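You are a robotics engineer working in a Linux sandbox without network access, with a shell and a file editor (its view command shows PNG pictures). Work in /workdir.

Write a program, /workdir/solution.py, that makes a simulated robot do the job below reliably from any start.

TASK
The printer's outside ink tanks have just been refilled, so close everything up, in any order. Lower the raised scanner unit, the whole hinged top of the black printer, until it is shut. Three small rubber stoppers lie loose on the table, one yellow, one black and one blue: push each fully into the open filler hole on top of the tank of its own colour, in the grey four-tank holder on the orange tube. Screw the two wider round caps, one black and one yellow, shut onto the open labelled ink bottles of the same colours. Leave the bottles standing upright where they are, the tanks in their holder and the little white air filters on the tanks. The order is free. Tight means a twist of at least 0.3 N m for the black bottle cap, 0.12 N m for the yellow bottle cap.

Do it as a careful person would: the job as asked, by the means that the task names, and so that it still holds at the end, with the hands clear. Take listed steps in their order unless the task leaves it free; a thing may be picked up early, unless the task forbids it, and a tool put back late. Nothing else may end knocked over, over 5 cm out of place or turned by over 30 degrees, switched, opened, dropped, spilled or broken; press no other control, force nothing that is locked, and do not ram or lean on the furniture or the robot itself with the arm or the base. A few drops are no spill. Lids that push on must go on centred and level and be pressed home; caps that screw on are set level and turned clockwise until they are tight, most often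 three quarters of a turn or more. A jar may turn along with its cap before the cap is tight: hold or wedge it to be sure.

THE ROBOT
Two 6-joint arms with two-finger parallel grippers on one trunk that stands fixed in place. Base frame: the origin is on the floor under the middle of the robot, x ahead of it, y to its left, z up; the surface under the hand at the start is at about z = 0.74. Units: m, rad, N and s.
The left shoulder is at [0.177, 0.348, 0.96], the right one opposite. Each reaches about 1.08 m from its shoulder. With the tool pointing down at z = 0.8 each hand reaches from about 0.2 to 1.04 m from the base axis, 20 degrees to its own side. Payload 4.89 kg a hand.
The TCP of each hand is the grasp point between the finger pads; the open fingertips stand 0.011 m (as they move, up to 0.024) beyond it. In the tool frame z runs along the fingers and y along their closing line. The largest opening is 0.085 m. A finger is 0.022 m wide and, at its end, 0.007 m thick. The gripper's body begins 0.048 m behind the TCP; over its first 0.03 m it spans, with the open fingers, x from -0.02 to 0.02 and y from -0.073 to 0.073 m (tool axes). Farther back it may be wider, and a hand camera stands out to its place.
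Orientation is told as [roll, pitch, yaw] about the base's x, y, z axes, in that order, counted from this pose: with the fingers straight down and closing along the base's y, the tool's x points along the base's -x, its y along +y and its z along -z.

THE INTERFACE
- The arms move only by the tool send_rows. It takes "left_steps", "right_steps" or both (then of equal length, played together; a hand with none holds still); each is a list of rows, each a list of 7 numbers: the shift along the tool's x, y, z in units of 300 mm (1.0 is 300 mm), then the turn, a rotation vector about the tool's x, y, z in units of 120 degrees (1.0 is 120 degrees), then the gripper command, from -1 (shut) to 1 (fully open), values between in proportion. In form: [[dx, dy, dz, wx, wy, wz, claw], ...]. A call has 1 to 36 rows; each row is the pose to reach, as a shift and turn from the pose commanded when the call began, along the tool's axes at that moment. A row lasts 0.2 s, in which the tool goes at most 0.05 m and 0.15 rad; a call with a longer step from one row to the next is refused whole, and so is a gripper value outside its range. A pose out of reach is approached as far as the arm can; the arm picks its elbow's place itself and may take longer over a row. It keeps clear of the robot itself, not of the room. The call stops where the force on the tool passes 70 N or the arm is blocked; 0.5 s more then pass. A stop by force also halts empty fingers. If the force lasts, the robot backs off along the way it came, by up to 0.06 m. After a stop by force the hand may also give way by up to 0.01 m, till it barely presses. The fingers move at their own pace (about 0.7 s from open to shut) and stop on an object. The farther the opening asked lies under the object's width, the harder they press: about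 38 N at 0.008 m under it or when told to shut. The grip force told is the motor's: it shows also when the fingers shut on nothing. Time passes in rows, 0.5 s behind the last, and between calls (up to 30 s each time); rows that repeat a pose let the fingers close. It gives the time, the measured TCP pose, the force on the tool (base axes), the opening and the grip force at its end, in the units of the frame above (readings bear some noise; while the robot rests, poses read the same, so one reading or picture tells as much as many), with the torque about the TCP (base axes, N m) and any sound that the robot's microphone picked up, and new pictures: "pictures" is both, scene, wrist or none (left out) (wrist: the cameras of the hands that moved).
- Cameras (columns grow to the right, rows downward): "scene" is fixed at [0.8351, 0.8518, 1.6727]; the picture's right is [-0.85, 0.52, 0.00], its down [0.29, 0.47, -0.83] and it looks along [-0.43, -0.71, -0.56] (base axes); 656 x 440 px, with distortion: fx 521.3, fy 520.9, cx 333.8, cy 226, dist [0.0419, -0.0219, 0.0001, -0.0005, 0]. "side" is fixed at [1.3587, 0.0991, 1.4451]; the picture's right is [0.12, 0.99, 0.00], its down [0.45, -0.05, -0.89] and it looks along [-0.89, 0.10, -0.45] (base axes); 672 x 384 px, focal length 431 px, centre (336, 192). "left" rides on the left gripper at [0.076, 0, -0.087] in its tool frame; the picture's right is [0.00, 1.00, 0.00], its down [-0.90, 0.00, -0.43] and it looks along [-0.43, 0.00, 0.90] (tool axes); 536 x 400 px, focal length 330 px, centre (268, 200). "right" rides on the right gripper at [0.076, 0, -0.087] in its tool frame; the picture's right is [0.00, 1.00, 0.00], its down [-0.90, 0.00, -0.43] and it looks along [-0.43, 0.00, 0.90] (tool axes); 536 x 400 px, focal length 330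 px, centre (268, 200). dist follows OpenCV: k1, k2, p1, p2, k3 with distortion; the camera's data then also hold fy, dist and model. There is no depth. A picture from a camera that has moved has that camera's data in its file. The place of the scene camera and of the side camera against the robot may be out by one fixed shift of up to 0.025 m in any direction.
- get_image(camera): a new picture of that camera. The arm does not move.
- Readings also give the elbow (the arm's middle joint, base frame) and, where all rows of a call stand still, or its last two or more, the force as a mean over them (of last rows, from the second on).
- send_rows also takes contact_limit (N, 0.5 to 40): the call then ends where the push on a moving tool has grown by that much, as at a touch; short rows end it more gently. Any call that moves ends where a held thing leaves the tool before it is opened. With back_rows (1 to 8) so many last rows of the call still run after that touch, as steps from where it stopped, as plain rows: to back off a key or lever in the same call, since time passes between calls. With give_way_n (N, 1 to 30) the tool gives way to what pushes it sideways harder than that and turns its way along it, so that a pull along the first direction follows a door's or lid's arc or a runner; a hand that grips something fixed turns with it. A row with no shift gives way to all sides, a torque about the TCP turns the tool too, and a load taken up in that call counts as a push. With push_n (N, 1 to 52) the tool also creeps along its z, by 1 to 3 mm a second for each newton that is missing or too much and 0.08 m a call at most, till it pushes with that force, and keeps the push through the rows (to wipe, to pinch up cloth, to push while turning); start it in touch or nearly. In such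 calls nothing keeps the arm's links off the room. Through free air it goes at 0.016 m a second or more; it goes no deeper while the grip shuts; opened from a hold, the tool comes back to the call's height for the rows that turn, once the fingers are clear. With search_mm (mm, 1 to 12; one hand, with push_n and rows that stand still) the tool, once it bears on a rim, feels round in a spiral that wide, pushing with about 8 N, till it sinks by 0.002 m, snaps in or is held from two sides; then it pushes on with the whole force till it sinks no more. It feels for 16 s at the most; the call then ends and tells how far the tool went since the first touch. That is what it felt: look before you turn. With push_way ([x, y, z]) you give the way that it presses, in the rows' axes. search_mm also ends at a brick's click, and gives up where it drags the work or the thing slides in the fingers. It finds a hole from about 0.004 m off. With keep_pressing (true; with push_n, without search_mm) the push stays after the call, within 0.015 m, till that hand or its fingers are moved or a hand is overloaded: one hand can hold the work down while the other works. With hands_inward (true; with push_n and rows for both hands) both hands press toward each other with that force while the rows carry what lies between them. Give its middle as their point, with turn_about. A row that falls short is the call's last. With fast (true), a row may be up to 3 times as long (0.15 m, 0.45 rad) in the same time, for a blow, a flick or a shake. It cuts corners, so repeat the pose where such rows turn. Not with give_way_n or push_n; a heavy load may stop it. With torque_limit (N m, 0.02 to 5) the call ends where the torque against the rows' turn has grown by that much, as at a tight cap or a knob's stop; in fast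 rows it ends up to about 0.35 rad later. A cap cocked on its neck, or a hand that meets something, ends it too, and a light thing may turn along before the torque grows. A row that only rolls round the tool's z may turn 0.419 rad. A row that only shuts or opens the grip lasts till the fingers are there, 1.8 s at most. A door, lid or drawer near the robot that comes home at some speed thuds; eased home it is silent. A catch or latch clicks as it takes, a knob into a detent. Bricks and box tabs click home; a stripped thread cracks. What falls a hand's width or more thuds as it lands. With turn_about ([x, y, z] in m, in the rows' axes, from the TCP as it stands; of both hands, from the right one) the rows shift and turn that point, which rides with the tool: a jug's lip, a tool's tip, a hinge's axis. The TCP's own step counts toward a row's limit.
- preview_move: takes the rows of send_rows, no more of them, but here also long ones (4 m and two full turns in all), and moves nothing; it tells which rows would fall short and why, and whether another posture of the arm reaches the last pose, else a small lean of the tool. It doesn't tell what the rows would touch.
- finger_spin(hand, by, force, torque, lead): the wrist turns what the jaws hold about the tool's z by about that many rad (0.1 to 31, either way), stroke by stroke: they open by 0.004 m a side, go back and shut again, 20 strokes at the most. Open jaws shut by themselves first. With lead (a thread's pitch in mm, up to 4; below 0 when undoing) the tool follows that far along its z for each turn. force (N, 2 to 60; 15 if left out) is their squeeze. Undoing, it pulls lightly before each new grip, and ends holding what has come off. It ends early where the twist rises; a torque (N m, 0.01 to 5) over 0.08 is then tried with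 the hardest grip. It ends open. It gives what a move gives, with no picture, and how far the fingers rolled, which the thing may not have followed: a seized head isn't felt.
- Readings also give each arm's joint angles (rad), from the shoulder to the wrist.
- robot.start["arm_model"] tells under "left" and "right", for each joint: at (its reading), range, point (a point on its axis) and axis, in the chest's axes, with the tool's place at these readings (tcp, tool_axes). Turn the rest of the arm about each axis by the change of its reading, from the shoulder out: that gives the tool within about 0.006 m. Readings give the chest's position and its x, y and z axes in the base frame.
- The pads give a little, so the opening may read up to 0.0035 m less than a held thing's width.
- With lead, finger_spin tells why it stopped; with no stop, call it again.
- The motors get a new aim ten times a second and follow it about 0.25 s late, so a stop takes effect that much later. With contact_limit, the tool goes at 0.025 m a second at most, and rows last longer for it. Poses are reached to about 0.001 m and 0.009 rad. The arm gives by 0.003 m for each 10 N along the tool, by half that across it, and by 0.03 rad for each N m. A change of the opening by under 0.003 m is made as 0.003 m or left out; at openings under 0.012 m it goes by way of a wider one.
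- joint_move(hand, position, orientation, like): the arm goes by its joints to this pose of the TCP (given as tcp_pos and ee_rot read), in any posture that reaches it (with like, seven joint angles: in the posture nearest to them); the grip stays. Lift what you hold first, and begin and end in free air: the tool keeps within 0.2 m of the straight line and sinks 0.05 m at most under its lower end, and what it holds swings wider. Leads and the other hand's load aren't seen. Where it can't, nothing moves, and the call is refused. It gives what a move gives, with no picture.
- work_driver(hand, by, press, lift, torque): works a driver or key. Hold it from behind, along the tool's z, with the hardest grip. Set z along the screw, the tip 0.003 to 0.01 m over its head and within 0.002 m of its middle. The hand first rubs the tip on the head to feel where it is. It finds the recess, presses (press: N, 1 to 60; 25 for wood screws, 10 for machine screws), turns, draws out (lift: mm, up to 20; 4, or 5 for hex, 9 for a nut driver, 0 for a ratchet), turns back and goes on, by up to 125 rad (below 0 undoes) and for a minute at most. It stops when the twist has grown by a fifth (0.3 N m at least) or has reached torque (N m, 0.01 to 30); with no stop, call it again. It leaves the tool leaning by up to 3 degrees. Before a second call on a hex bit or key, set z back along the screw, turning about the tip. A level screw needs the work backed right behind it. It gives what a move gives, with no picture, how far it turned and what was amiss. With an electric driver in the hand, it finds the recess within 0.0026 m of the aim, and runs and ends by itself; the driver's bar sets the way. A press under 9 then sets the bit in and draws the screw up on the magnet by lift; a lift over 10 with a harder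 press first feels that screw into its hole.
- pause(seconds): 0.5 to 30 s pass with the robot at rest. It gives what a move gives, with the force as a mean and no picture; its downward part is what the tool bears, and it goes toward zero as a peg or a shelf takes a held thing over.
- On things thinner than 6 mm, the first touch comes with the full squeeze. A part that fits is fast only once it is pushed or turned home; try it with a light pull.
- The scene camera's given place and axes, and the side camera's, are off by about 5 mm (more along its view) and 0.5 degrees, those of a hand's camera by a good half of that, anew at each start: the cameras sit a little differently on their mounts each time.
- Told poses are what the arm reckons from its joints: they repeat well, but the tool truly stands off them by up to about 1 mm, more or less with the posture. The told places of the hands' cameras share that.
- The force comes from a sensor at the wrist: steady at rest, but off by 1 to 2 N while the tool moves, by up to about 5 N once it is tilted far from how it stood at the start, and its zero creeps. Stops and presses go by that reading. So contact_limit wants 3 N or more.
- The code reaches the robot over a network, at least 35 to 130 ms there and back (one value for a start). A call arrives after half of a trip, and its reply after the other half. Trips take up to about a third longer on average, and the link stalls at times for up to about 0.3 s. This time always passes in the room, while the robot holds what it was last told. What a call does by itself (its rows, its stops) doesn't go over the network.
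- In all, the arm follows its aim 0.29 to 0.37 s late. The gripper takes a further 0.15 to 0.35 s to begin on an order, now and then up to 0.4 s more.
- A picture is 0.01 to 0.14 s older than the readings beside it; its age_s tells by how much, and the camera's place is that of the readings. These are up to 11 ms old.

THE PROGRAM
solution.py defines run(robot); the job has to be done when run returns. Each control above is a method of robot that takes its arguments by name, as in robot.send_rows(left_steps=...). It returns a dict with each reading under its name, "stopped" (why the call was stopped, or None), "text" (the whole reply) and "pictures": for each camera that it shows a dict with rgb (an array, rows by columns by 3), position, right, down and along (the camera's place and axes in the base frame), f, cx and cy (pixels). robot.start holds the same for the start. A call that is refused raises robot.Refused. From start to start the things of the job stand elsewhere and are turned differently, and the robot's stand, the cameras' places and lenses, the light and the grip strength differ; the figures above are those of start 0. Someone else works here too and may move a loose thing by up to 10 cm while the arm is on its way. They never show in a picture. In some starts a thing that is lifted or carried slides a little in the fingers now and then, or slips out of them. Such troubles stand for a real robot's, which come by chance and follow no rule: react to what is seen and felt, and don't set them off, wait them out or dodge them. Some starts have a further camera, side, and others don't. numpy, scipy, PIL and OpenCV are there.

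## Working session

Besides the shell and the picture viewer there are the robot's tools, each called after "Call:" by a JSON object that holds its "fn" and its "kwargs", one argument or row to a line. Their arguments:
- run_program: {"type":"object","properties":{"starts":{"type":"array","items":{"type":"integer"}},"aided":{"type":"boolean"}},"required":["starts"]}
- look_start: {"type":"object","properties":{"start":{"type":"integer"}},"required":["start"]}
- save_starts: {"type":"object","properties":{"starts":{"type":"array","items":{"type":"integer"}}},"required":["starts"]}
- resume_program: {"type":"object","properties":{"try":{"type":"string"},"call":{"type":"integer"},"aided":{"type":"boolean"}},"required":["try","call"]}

Start 0 reads:
clock: 0.0
left_tcp_pos: [0.3489, 0.6328, 1.2742]
left_ee_rot: [0.002, 0.0, 0.0]
left_wrist_force: [0.0, 0.0, 0.0]
left_wrist_torque: [0.0, 0.0, 0.0]
left_opening: 0.0853
left_finger_force: 0.0
left_joint angles: [-1.018, -0.309, 0.0, 1.484, 1.176, 1.571, -1.018]
left_elbow: [-0.0019, 0.306, 1.3651]
right_tcp_pos: [0.3712, -0.1135, 1.2833]
right_ee_rot: [-0.002, -0.002, 0.002]
right_wrist_force: [0.0, 0.0, 0.0]
right_wrist_torque: [0.0, 0.0, 0.0]
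right_opening: 0.0853
right_finger_force: 0.1
right_joint angles: [0.466, -0.117, 0.0, 1.312, 1.197, 1.573, 0.466]
right_elbow: [0.013, -0.4359, 1.3821]
chest position: [-0.0, 0.0001, 0.9599]
chest axes: [[1.0, -0.0002, 0.0], [0.0002, 1.0, 0.0], [0.0, 0.0, 1.0]]
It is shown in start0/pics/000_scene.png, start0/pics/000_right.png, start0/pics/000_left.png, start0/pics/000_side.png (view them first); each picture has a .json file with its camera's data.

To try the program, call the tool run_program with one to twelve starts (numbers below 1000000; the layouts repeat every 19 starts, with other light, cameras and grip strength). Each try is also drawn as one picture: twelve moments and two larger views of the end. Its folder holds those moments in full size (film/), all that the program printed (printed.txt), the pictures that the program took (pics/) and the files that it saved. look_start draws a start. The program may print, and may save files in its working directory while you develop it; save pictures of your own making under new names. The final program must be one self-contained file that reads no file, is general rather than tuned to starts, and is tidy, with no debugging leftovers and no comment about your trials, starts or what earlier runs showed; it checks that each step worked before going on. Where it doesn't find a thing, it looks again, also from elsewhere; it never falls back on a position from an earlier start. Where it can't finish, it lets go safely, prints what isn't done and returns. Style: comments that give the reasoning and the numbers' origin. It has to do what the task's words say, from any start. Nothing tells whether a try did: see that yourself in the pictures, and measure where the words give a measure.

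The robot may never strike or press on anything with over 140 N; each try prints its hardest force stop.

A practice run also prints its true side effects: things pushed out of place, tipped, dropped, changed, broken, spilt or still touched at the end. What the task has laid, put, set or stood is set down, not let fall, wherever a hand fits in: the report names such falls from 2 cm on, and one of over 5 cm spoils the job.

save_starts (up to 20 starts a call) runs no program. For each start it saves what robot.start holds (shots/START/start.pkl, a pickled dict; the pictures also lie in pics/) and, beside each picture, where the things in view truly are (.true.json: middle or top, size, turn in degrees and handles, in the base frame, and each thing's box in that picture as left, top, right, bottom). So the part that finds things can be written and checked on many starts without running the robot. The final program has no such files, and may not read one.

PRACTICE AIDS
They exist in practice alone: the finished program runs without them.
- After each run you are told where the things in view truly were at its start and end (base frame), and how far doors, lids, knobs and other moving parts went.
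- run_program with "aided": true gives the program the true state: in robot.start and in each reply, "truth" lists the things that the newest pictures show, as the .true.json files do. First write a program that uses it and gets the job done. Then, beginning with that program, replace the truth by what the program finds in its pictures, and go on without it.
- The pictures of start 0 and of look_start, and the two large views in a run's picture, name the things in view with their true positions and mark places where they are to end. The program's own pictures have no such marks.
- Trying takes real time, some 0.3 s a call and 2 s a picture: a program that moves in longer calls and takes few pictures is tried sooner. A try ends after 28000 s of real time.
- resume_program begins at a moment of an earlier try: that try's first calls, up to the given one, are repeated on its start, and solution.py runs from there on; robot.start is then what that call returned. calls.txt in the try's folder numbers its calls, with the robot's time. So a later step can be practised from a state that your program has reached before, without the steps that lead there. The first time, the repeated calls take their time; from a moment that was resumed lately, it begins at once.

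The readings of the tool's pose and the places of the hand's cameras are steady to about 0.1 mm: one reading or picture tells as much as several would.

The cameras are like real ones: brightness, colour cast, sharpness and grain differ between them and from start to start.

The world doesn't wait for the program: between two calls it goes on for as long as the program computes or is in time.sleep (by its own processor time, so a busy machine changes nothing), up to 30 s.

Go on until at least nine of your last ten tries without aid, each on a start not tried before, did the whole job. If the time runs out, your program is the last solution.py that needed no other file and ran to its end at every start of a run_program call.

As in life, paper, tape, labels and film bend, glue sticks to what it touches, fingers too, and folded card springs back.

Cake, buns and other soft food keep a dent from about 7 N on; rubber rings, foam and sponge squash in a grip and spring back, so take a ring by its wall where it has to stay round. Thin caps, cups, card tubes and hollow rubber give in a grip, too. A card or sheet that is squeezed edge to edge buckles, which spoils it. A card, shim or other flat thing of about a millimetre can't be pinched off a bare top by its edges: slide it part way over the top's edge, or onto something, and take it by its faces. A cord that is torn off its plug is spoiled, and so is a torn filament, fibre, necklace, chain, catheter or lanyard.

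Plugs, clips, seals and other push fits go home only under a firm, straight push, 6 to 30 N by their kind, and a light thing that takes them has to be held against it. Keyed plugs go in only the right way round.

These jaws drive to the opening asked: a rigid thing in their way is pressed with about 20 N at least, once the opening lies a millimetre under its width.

```bash
cd /workdir; ls -laR . | head -50; cat start0/pics/*.json; nproc; free -g; python3 -c "import cv2, scipy, numpy; print(cv2.__version__, scipy.__version__, numpy.__version__)"
```

```text
.:
total 16
drwxr-xr-x  4 agent agent 4096 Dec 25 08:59 .
drwxr-xr-x 22 root  root  4096 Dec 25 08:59 ..
drwxr-xr-x  2 agent agent 4096 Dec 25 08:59 pics
drwxr-xr-x  3 agent agent 4096 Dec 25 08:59 start0

./pics:
total 8
drwxr-xr-x 2 agent agent 4096 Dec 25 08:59 .
drwxr-xr-x 4 agent agent 4096 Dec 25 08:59 ..

./start0:
total 12
drwxr-xr-x 3 agent agent 4096 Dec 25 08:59 .
drwxr-xr-x 4 agent agent 4096 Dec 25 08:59 ..
drwxr-xr-x 2 agent agent 4096 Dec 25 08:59 pics

./start0/pics:
total 1316
drwxr-xr-x 2 agent agent   4096 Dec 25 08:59 .
drwxr-xr-x 3 agent agent   4096 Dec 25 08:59 ..
-rw-r--r-- 1 agent agent    195 Jan  1  1970 000_left.json
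-rw-r--r-- 1 agent agent 294961 Jan  1  1970 000_left.png
-rw-r--r-- 1 agent agent    195 Jan  1  1970 000_right.json
-rw-r--r-- 1 agent agent 277952 Jan  1  1970 000_right.png
-rw-r--r-- 1 agent agent    277 Jan  1  1970 000_scene.json
-rw-r--r-- 1 agent agent 436245 Jan  1  1970 000_scene.png
-rw-r--r-- 1 agent agent    197 Jan  1  1970 000_side.json
-rw-r--r-- 1 agent agent 305466 Jan  1  1970 000_side.png
{"position": [0.2724, 0.6321, 1.3609], "right": [0.0002, 1.0, 0.0029], "down": [0.9025, -0.0015, 0.4307], "along": [0.4307, 0.0025, -0.9025], "f": 330.4, "cx": 268.0, "cy": 200.0, "age_s": 0.023}{"position": [0.2946, -0.113, 1.3713], "right": [-0.0016, 1.0, 0.0002], "down": [0.9021, 0.0014, 0.4316], "along": [0.4316, 0.0008, -0.9021], "f": 330.4, "cx": 268.0, "cy": 200.0, "age_s": 0.029}{"position": [0.8351, 0.8518, 1.6727], "right": [-0.8538, 0.5206, 0.0], "down": [0.2893, 0.4745, -0.8313], "along": [-0.4328, -0.7098, -0.5558], "f": 521.3, "cx": 333.8, "cy": 226.0, "fy": 520.9, "dist": [0.0419, -0.0219, 0.0001, -0.0005, 0], "model": "radial", "age_s": 0.036}{"position": [1.3587, 0.0991, 1.4451], "right": [0.1173, 0.9931, 0.0], "down": [0.4468, -0.0528, -0.8931], "along": [-0.8869, 0.1047, -0.4499], "f": 431.3, "cx": 336.0, "cy": 192.0, "age_s": 0.027}2
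               total        used        free      shared  buff/cache   available
Mem:               3           0           3           0           0           3
Swap:              0           0           0
4.12.0 1.16.1 2.3.5
```

View /workdir/start0/pics/000_scene.png

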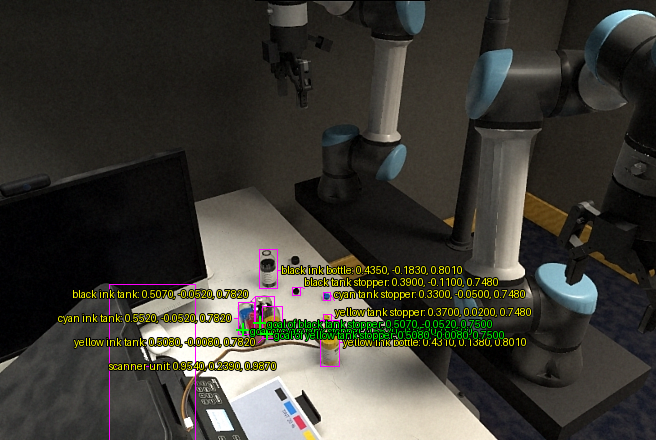

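View /workdir/start0/pics/000_right.png

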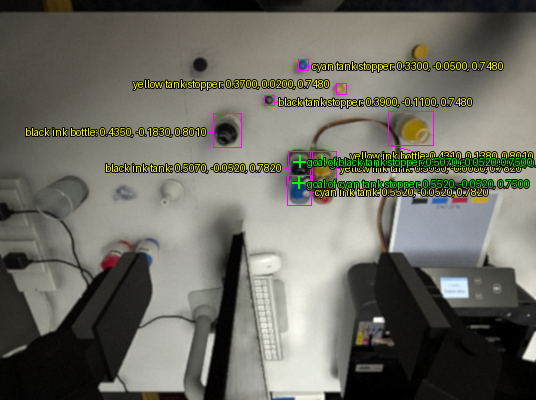

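View /workdir/start0/pics/000_left.png

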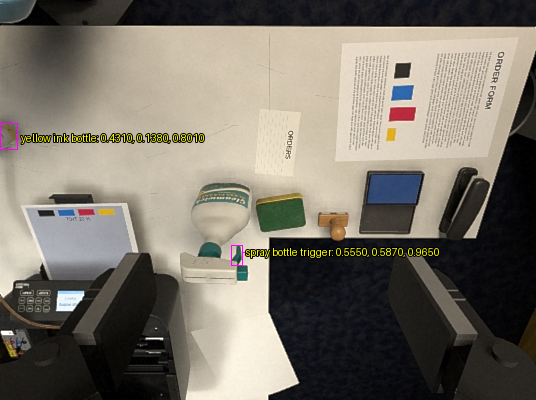

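View /workdir/start0/pics/000_side.png

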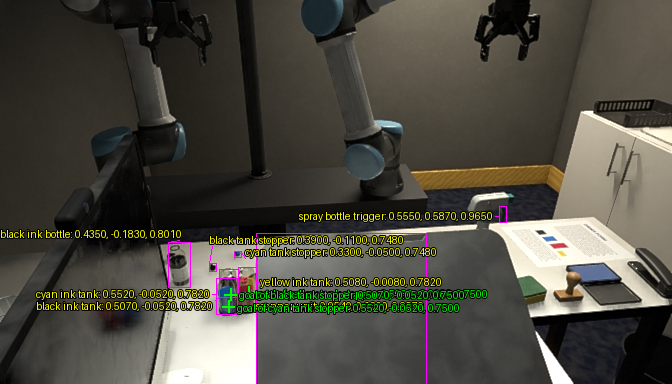

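Call:
{"fn": "save_starts", "kwargs": {
  "starts": [0,1,2,3,4,5,6,7,8,9,10,11,12,13,14,15,16,17,18]
}}

```text
shots/0: start.pkl, pics/000_scene.true.json, pics/000_right.true.json, pics/000_left.true.json, pics/000_side.true.json
shots/1: start.pkl, pics/000_scene.true.json, pics/000_right.true.json, pics/000_left.true.json, pics/000_side.true.json
shots/2: start.pkl, pics/000_scene.true.json, pics/000_right.true.json, pics/000_left.true.json, pics/000_side.true.json
shots/3: start.pkl, pics/000_scene.true.json, pics/000_right.true.json, pics/000_left.true.json, pics/000_side.true.json
shots/4: start.pkl, pics/000_scene.true.json, pics/000_right.true.json, pics/000_left.true.json, pics/000_side.true.json
shots/5: start.pkl, pics/000_scene.true.json, pics/000_right.true.json, pics/000_left.true.json, pics/000_side.true.json
shots/6: start.pkl, pics/000_scene.true.json, pics/000_right.true.json, pics/000_left.true.json, pics/000_side.true.json
shots/7: start.pkl, pics/000_scene.true.json, pics/000_right.true.json, pics/000_left.true.json, pics/000_side.true.json
shots/8: start.pkl, pics/000_scene.true.json, pics/000_right.true.json, pics/000_left.true.json, pics/000_side.true.json
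shots/9: start.pkl, pics/000_scene.true.json, pics/000_right.true.json, pics/000_left.true.json, pics/000_side.true.json
shots/10: start.pkl, pics/000_scene.true.json, pics/000_right.true.json, pics/000_left.true.json, pics/000_side.true.json
shots/11: start.pkl, pics/000_scene.true.json, pics/000_right.true.json, pics/000_left.true.json, pics/000_side.true.json
shots/12: start.pkl, pics/000_scene.true.json, pics/000_right.true.json, pics/000_left.true.json, pics/000_side.true.json
shots/13: start.pkl, pics/000_scene.true.json, pics/000_right.true.json, pics/000_left.true.json, pics/000_side.true.json
shots/14: start.pkl, pics/000_scene.true.json, pics/000_right.true.json, pics/000_left.true.json, pics/000_side.true.json
shots/15: start.pkl, pics/000_scene.true.json, pics/000_right.true.json, pics/000_left.true.json, pics/000_side.true.json
shots/16: start.pkl, pics/000_scene.true.json, pics/000_right.true.json, pics/000_left.true.json, pics/000_side.true.json
shots/17: start.pkl, pics/000_scene.true.json, pics/000_right.true.json, pics/000_left.true.json, pics/000_side.true.json
shots/18: start.pkl, pics/000_scene.true.json, pics/000_right.true.json, pics/000_left.true.json, pics/000_side.true.json
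```

```bash
cd /workdir; ls shots/0 shots/0/pics; for c in scene right left side; do echo $c; cat shots/0/pics/000_$c.true.json; echo; done; python3 -c "
import pickle
s=pickle.load(open('shots/0/start.pkl','rb'))
for k,v in s.items():
    if k=='pictures':
        for c,p in v.items(): print(c,{a:(b if a!='rgb' else b.shape) for a,b in p.items()})
    else: print(k,repr(v))
"
```

```text
shots/0:
pics
start.pkl

shots/0/pics:
000_left.json
000_left.png
000_left.true.json
000_right.json
000_right.png
000_right.true.json
000_scene.json
000_scene.png
000_scene.true.json
000_side.json
000_side.png
000_side.true.json
scene
{"time_s": 0.0, "things": [{"name": "scanner unit", "centre": [0.954, 0.239, 0.987], "handles": [[0.814, 0.19, 1.086]], "moves": "turns", "axis": [0.0, 1.0, 0.0], "pivot": [1.075, 0.25, 0.886], "now": 31.3, "shut_open": [0.0, 50.0], "box": [109, 284, 195, 453]}, {"name": "cyan tank stopper", "centre": [0.33, -0.05, 0.748], "size": [0.018, 0.018, 0.017], "yaw": -90.0, "tilt": 0, "foot_top_z": [0.74, 0.757], "box": [323, 292, 330, 300]}, {"name": "cyan ink tank", "centre": [0.552, -0.052, 0.782], "size": [0.041, 0.041, 0.078], "yaw": -90.0, "tilt": 0, "foot_top_z": [0.743, 0.822], "box": [238, 302, 254, 334]}, {"name": "yellow tank stopper", "centre": [0.37, 0.02, 0.748], "size": [0.018, 0.018, 0.017], "yaw": -90.0, "tilt": 0, "foot_top_z": [0.74, 0.757], "box": [323, 314, 331, 321]}, {"name": "yellow ink tank", "centre": [0.508, -0.008, 0.782], "size": [0.041, 0.041, 0.078], "yaw": -90.0, "tilt": 0, "foot_top_z": [0.743, 0.822], "box": [262, 306, 282, 338]}, {"name": "black tank stopper", "centre": [0.39, -0.11, 0.748], "size": [0.018, 0.018, 0.017], "yaw": -90.0, "tilt": 0, "foot_top_z": [0.74, 0.757], "box": [292, 287, 300, 295]}, {"name": "black ink tank",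 "centre": [0.507, -0.052, 0.782], "size": [0.041, 0.041, 0.078], "yaw": -90.0, "tilt": 0, "foot_top_z": [0.743, 0.822], "box": [255, 296, 274, 322]}, {"name": "black ink bottle", "centre": [0.435, -0.183, 0.801], "size": [0.042, 0.042, 0.123], "yaw": -84.0, "tilt": 0, "foot_top_z": [0.74, 0.863], "box": [259, 249, 277, 288]}, {"name": "yellow ink bottle", "centre": [0.431, 0.138, 0.801], "size": [0.042, 0.042, 0.123], "yaw": -127.0, "tilt": 0, "foot_top_z": [0.74, 0.863], "box": [320, 320, 339, 366]}, {"name": "spray bottle trigger", "centre": [0.555, 0.587, 0.965], "handles": [[0.555, 0.593, 0.96]], "moves": "turns", "axis": [-1.0, 0.0, 0.0], "pivot": [0.555, 0.582, 0.988], "now": -0.0, "shut_open": [0.0, 20.0]}]}
right
{"time_s": 0.0, "things": [{"name": "scanner unit", "centre": [0.954, 0.239, 0.987], "handles": [[0.814, 0.19, 1.086]], "moves": "turns", "axis": [0.0, 1.0, 0.0], "pivot": [1.075, 0.25, 0.886], "now": 31.3, "shut_open": [0.0, 50.0]}, {"name": "cyan tank stopper", "centre": [0.33, -0.05, 0.748], "size": [0.018, 0.018, 0.017], "yaw": -90.0, "tilt": 0, "foot_top_z": [0.74, 0.757], "box": [298, 59, 308, 70]}, {"name": "cyan ink tank", "centre": [0.552, -0.052, 0.782], "size": [0.041, 0.041, 0.078], "yaw": -90.0, "tilt": 0, "foot_top_z": [0.743, 0.822], "box": [287, 175, 311, 205]}, {"name": "yellow tank stopper", "centre": [0.37, 0.02, 0.748], "size": [0.018, 0.018, 0.017], "yaw": -90.0, "tilt": 0, "foot_top_z": [0.74, 0.757], "box": [336, 83, 346, 94]}, {"name": "yellow ink tank", "centre": [0.508, -0.008, 0.782], "size": [0.041, 0.041, 0.078], "yaw": -90.0, "tilt": 0, "foot_top_z": [0.743, 0.822], "box": [310, 151, 336, 183]}, {"name": "black tank stopper", "centre": [0.39, -0.11, 0.748], "size": [0.018, 0.018, 0.017], "yaw": -90.0, "tilt": 0, "foot_top_z":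 [0.74, 0.757], "box": [264, 95, 274, 105]}, {"name": "black ink tank", "centre": [0.507, -0.052, 0.782], "size": [0.041, 0.041, 0.078], "yaw": -90.0, "tilt": 0, "foot_top_z": [0.743, 0.822], "box": [288, 151, 312, 183]}, {"name": "black ink bottle", "centre": [0.435, -0.183, 0.801], "size": [0.042, 0.042, 0.123], "yaw": -84.0, "tilt": 0, "foot_top_z": [0.74, 0.863], "box": [213, 113, 241, 147]}, {"name": "yellow ink bottle", "centre": [0.431, 0.138, 0.801], "size": [0.042, 0.042, 0.123], "yaw": -127.0, "tilt": 0, "foot_top_z": [0.74, 0.863], "box": [388, 111, 433, 145]}, {"name": "spray bottle trigger", "centre": [0.555, 0.587, 0.965], "handles": [[0.555, 0.593, 0.96]], "moves": "turns", "axis": [-1.0, 0.0, 0.0], "pivot": [0.555, 0.582, 0.988], "now": -0.0, "shut_open": [0.0, 20.0]}]}
left
{"time_s": 0.0, "things": [{"name": "scanner unit", "centre": [0.954, 0.239, 0.987], "handles": [[0.814, 0.19, 1.086]], "moves": "turns", "axis": [0.0, 1.0, 0.0], "pivot": [1.075, 0.25, 0.886], "now": 31.3, "shut_open": [0.0, 50.0]}, {"name": "cyan tank stopper", "centre": [0.33, -0.05, 0.748], "size": [0.018, 0.018, 0.017], "yaw": -90.0, "tilt": 0, "foot_top_z": [0.74, 0.757]}, {"name": "cyan ink tank", "centre": [0.552, -0.052, 0.782], "size": [0.041, 0.041, 0.078], "yaw": -90.0, "tilt": 0, "foot_top_z": [0.743, 0.822]}, {"name": "yellow tank stopper", "centre": [0.37, 0.02, 0.748], "size": [0.018, 0.018, 0.017], "yaw": -90.0, "tilt": 0, "foot_top_z": [0.74, 0.757]}, {"name": "yellow ink tank", "centre": [0.508, -0.008, 0.782], "size": [0.041, 0.041, 0.078], "yaw": -90.0, "tilt": 0, "foot_top_z": [0.743, 0.822]}, {"name": "black tank stopper", "centre": [0.39, -0.11, 0.748], "size": [0.018, 0.018, 0.017], "yaw": -90.0, "tilt": 0, "foot_top_z": [0.74, 0.757]}, {"name": "black ink tank",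 "centre": [0.507, -0.052, 0.782], "size": [0.041, 0.041, 0.078], "yaw": -90.0, "tilt": 0, "foot_top_z": [0.743, 0.822]}, {"name": "black ink bottle", "centre": [0.435, -0.183, 0.801], "size": [0.042, 0.042, 0.123], "yaw": -84.0, "tilt": 0, "foot_top_z": [0.74, 0.863]}, {"name": "yellow ink bottle", "centre": [0.431, 0.138, 0.801], "size": [0.042, 0.042, 0.123], "yaw": -127.0, "tilt": 0, "foot_top_z": [0.74, 0.863], "box": [0, 123, 17, 149]}, {"name": "spray bottle trigger", "centre": [0.555, 0.587, 0.965], "handles": [[0.555, 0.593, 0.96]], "moves": "turns", "axis": [-1.0, 0.0, 0.0], "pivot": [0.555, 0.582, 0.988], "now": -0.0, "shut_open": [0.0, 20.0], "box": [231, 245, 242, 265]}]}
side
{"time_s": 0.0, "things": [{"name": "scanner unit", "centre": [0.954, 0.239, 0.987], "handles": [[0.814, 0.19, 1.086]], "moves": "turns", "axis": [0.0, 1.0, 0.0], "pivot": [1.075, 0.25, 0.886], "now": 31.3, "shut_open": [0.0, 50.0], "box": [256, 233, 426, 384]}, {"name": "cyan tank stopper", "centre": [0.33, -0.05, 0.748], "size": [0.018, 0.018, 0.017], "yaw": -90.0, "tilt": 0, "foot_top_z": [0.74, 0.757], "box": [234, 251, 241, 257]}, {"name": "cyan ink tank", "centre": [0.552, -0.052, 0.782], "size": [0.041, 0.041, 0.078], "yaw": -90.0, "tilt": 0, "foot_top_z": [0.743, 0.822], "box": [216, 278, 237, 314]}, {"name": "yellow tank stopper", "centre": [0.37, 0.02, 0.748], "size": [0.018, 0.018, 0.017], "yaw": -90.0, "tilt": 0, "foot_top_z": [0.74, 0.757]}, {"name": "yellow ink tank", "centre": [0.508, -0.008, 0.782], "size": [0.041, 0.041, 0.078], "yaw": -90.0, "tilt": 0, "foot_top_z": [0.743, 0.822], "box": [238, 267, 256, 296]}, {"name": "black tank stopper", "centre": [0.39, -0.11, 0.748], "size": [0.018, 0.018, 0.017], "yaw": -90.0, "tilt": 0, "foot_top_z": [0.74, 0.757], "box": [209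, 263, 216, 271]}, {"name": "black ink tank", "centre": [0.507, -0.052, 0.782], "size": [0.041, 0.041, 0.078], "yaw": -90.0, "tilt": 0, "foot_top_z": [0.743, 0.822], "box": [219, 269, 238, 297]}, {"name": "black ink bottle", "centre": [0.435, -0.183, 0.801], "size": [0.042, 0.042, 0.123], "yaw": -84.0, "tilt": 0, "foot_top_z": [0.74, 0.863], "box": [168, 242, 190, 287]}, {"name": "yellow ink bottle", "centre": [0.431, 0.138, 0.801], "size": [0.042, 0.042, 0.123], "yaw": -127.0, "tilt": 0, "foot_top_z": [0.74, 0.863]}, {"name": "spray bottle trigger", "centre": [0.555, 0.587, 0.965], "handles": [[0.555, 0.593, 0.96]], "moves": "turns", "axis": [-1.0, 0.0, 0.0], "pivot": [0.555, 0.582, 0.988], "now": -0.0, "shut_open": [0.0, 20.0], "box": [499, 206, 506, 222]}]}
stopped None
text 'clock: 0.0\nleft_tcp_pos: [0.3489, 0.6328, 1.2742]\nleft_ee_rot: [0.002, 0.0, 0.0]\nleft_wrist_force: [0.0, 0.0, 0.0]\nleft_wrist_torque: [0.0, 0.0, 0.0]\nleft_opening: 0.0853\nleft_finger_force: 0.0\nleft_joint angles: [-1.018, -0.309, 0.0, 1.484, 1.176, 1.571, -1.018]\nleft_elbow: [-0.0019, 0.306, 1.3651]\nright_tcp_pos: [0.3712, -0.1135, 1.2833]\nright_ee_rot: [-0.002, -0.002, 0.002]\nright_wrist_force: [0.0, 0.0, 0.0]\nright_wrist_torque: [0.0, 0.0, 0.0]\nright_opening: 0.0853\nright_finger_force: 0.1\nright_joint angles: [0.466, -0.117, 0.0, 1.312, 1.197, 1.573, 0.466]\nright_elbow: [0.013, -0.4359, 1.3821]\nchest position: [-0.0, 0.0001, 0.9599]\nchest axes: [[1.0, -0.0002, 0.0], [0.0002, 1.0, 0.0], [0.0, 0.0, 1.0]]'
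clock 0.0
left_tcp_pos [0.3489, 0.6328, 1.2742]
left_ee_rot [0.002, 0.0, 0.0]
left_wrist_force [0.0, 0.0, 0.0]
left_wrist_torque [0.0, 0.0, 0.0]
left_opening 0.0853
left_finger_force 0.0
left_joint angles [-1.018, -0.309, 0.0, 1.484, 1.176, 1.571, -1.018]
left_elbow [-0.0019, 0.306, 1.3651]
right_tcp_pos [0.3712, -0.1135, 1.2833]
right_ee_rot [-0.002, -0.002, 0.002]
right_wrist_force [0.0, 0.0, 0.0]
right_wrist_torque [0.0, 0.0, 0.0]
right_opening 0.0853
right_finger_force 0.1
right_joint angles [0.466, -0.117, 0.0, 1.312, 1.197, 1.573, 0.466]
right_elbow [0.013, -0.4359, 1.3821]
chest position [-0.0, 0.0001, 0.9599]
chest axes [[1.0, -0.0002, 0.0], [0.0002, 1.0, 0.0], [0.0, 0.0, 1.0]]
scene {'position': array([0.8351, 0.8518, 1.6727]), 'right': array([-0.8538,  0.5206,  0.    ]), 'down': array([ 0.2893,  0.4745, -0.8313]), 'along': array([-0.4328, -0.7098, -0.5558]), 'f': 521.3, 'cx': 333.8, 'cy': 226.0, 'fy': 520.9, 'dist': array([ 0.0419, -0.0219,  0.0001, -0.0005,  0.    ]), 'model': 'radial', 'age_s': 0.036, 'rgb': (440, 656, 3)}
right {'position': array([ 0.2946, -0.113 ,  1.3713]), 'right': array([-1.6e-03,  1.0e+00,  2.0e-04]), 'down': array([0.9021, 0.0014, 0.4316]), 'along': array([ 4.316e-01,  8.000e-04, -9.021e-01]), 'f': 330.4, 'cx': 268.0, 'cy': 200.0, 'age_s': 0.029, 'rgb': (400, 536, 3)}
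left {'position': array([0.2724, 0.6321, 1.3609]), 'right': array([2.0e-04, 1.0e+00, 2.9e-03]), 'down': array([ 0.9025, -0.0015,  0.4307]), 'along': array([ 0.4307,  0.0025, -0.9025]), 'f': 330.4, 'cx': 268.0, 'cy': 200.0, 'age_s': 0.023, 'rgb': (400, 536, 3)}
side {'position': array([1.3587, 0.0991, 1.4451]), 'right': array([0.1173, 0.9931, 0.    ]), 'down': array([ 0.4468, -0.0528, -0.8931]), 'along': array([-0.8869,  0.1047, -0.4499]), 'f': 431.3, 'cx': 336.0, 'cy': 192.0, 'age_s': 0.027, 'rgb': (384, 672, 3)}
arm_model {'left': {'at': [-1.01735, -0.30875, 0.0, 1.48336, 1.17618, 1.57132, -1.0177], 'range': [[-2.96706, 2.96706], [-1.65806, 1.95477], [0.0, 0.0], [0.03491, 2.86234], [-1.15192, 4.76475], [-2.96706, 2.96706], [-3.05433, 3.05433]], 'point': [[0.06, 0.42, 0.0], [0.1774, 0.3475, 0.0], [0.1774, 0.3475, 0.0], [-0.0019, 0.3065, 0.4049], [0.1882, 0.6141, 0.5562], [0.2962, 0.5473, 0.5562], [0.3488, 0.6326, 0.4564]], 'axis': [[0.0, 0.0, -1.0], [-0.8507, 0.5257, 0.0], [0.0, 0.0, 0.0], [-0.8507, 0.5257, 0.0], [0.8507, -0.5257, 0.0], [0.5257, 0.8507, 0.0016], [-0.0004, -0.0017, 1.0]], 'slides': [False, False, False, False, False, False, False], 'tcp': [0.3489, 0.6328, 0.3143], 'tool_axes': [[-1.0, 0.0004, -0.0004], [0.0004, 1.0, 0.0017], [0.0004, 0.0017, -1.0]]}, 'right': {'at': [0.4667, -0.11624, 0.0, 1.31301, 1.19747, 1.57237, 0.4653], 'range': [[-2.96706, 2.96706], [-1.65806, 1.95477], [0.0, 0.0], [0.03491, 2.86234], [-1.15192, 4.76475], [-2.96706, 2.96706], [-3.05433, 3.05433]], 'point': [[0.06, -0.42, 0.0], [-0.0021, -0.2968, 0.0], [-0.0021, -0.2968, 0.0], [0.0128, -0.4359, 0.4221], [0.3387, -0.2717, 0.5653], [0.2816, -0.1583, 0.5653], [0.371, -0.1134, 0.4654]], 'axis': [[0.0, 0.0, 1.0], [-0.45, 0.893, 0.0], [0.0, 0.0, 0.0], [-0.45, 0.893, 0.0], [0.45, -0.893, 0.0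], [-0.893, -0.45, -0.0007], [0.0013, -0.001, -1.0]], 'slides': [False, False, False, False, False, False, False], 'tcp': [0.3712, -0.1136, 0.3234], 'tool_axes': [[-1.0, -0.0014, -0.0013], [-0.0014, 1.0, -0.001], [0.0013, -0.001, -1.0]]}}
```

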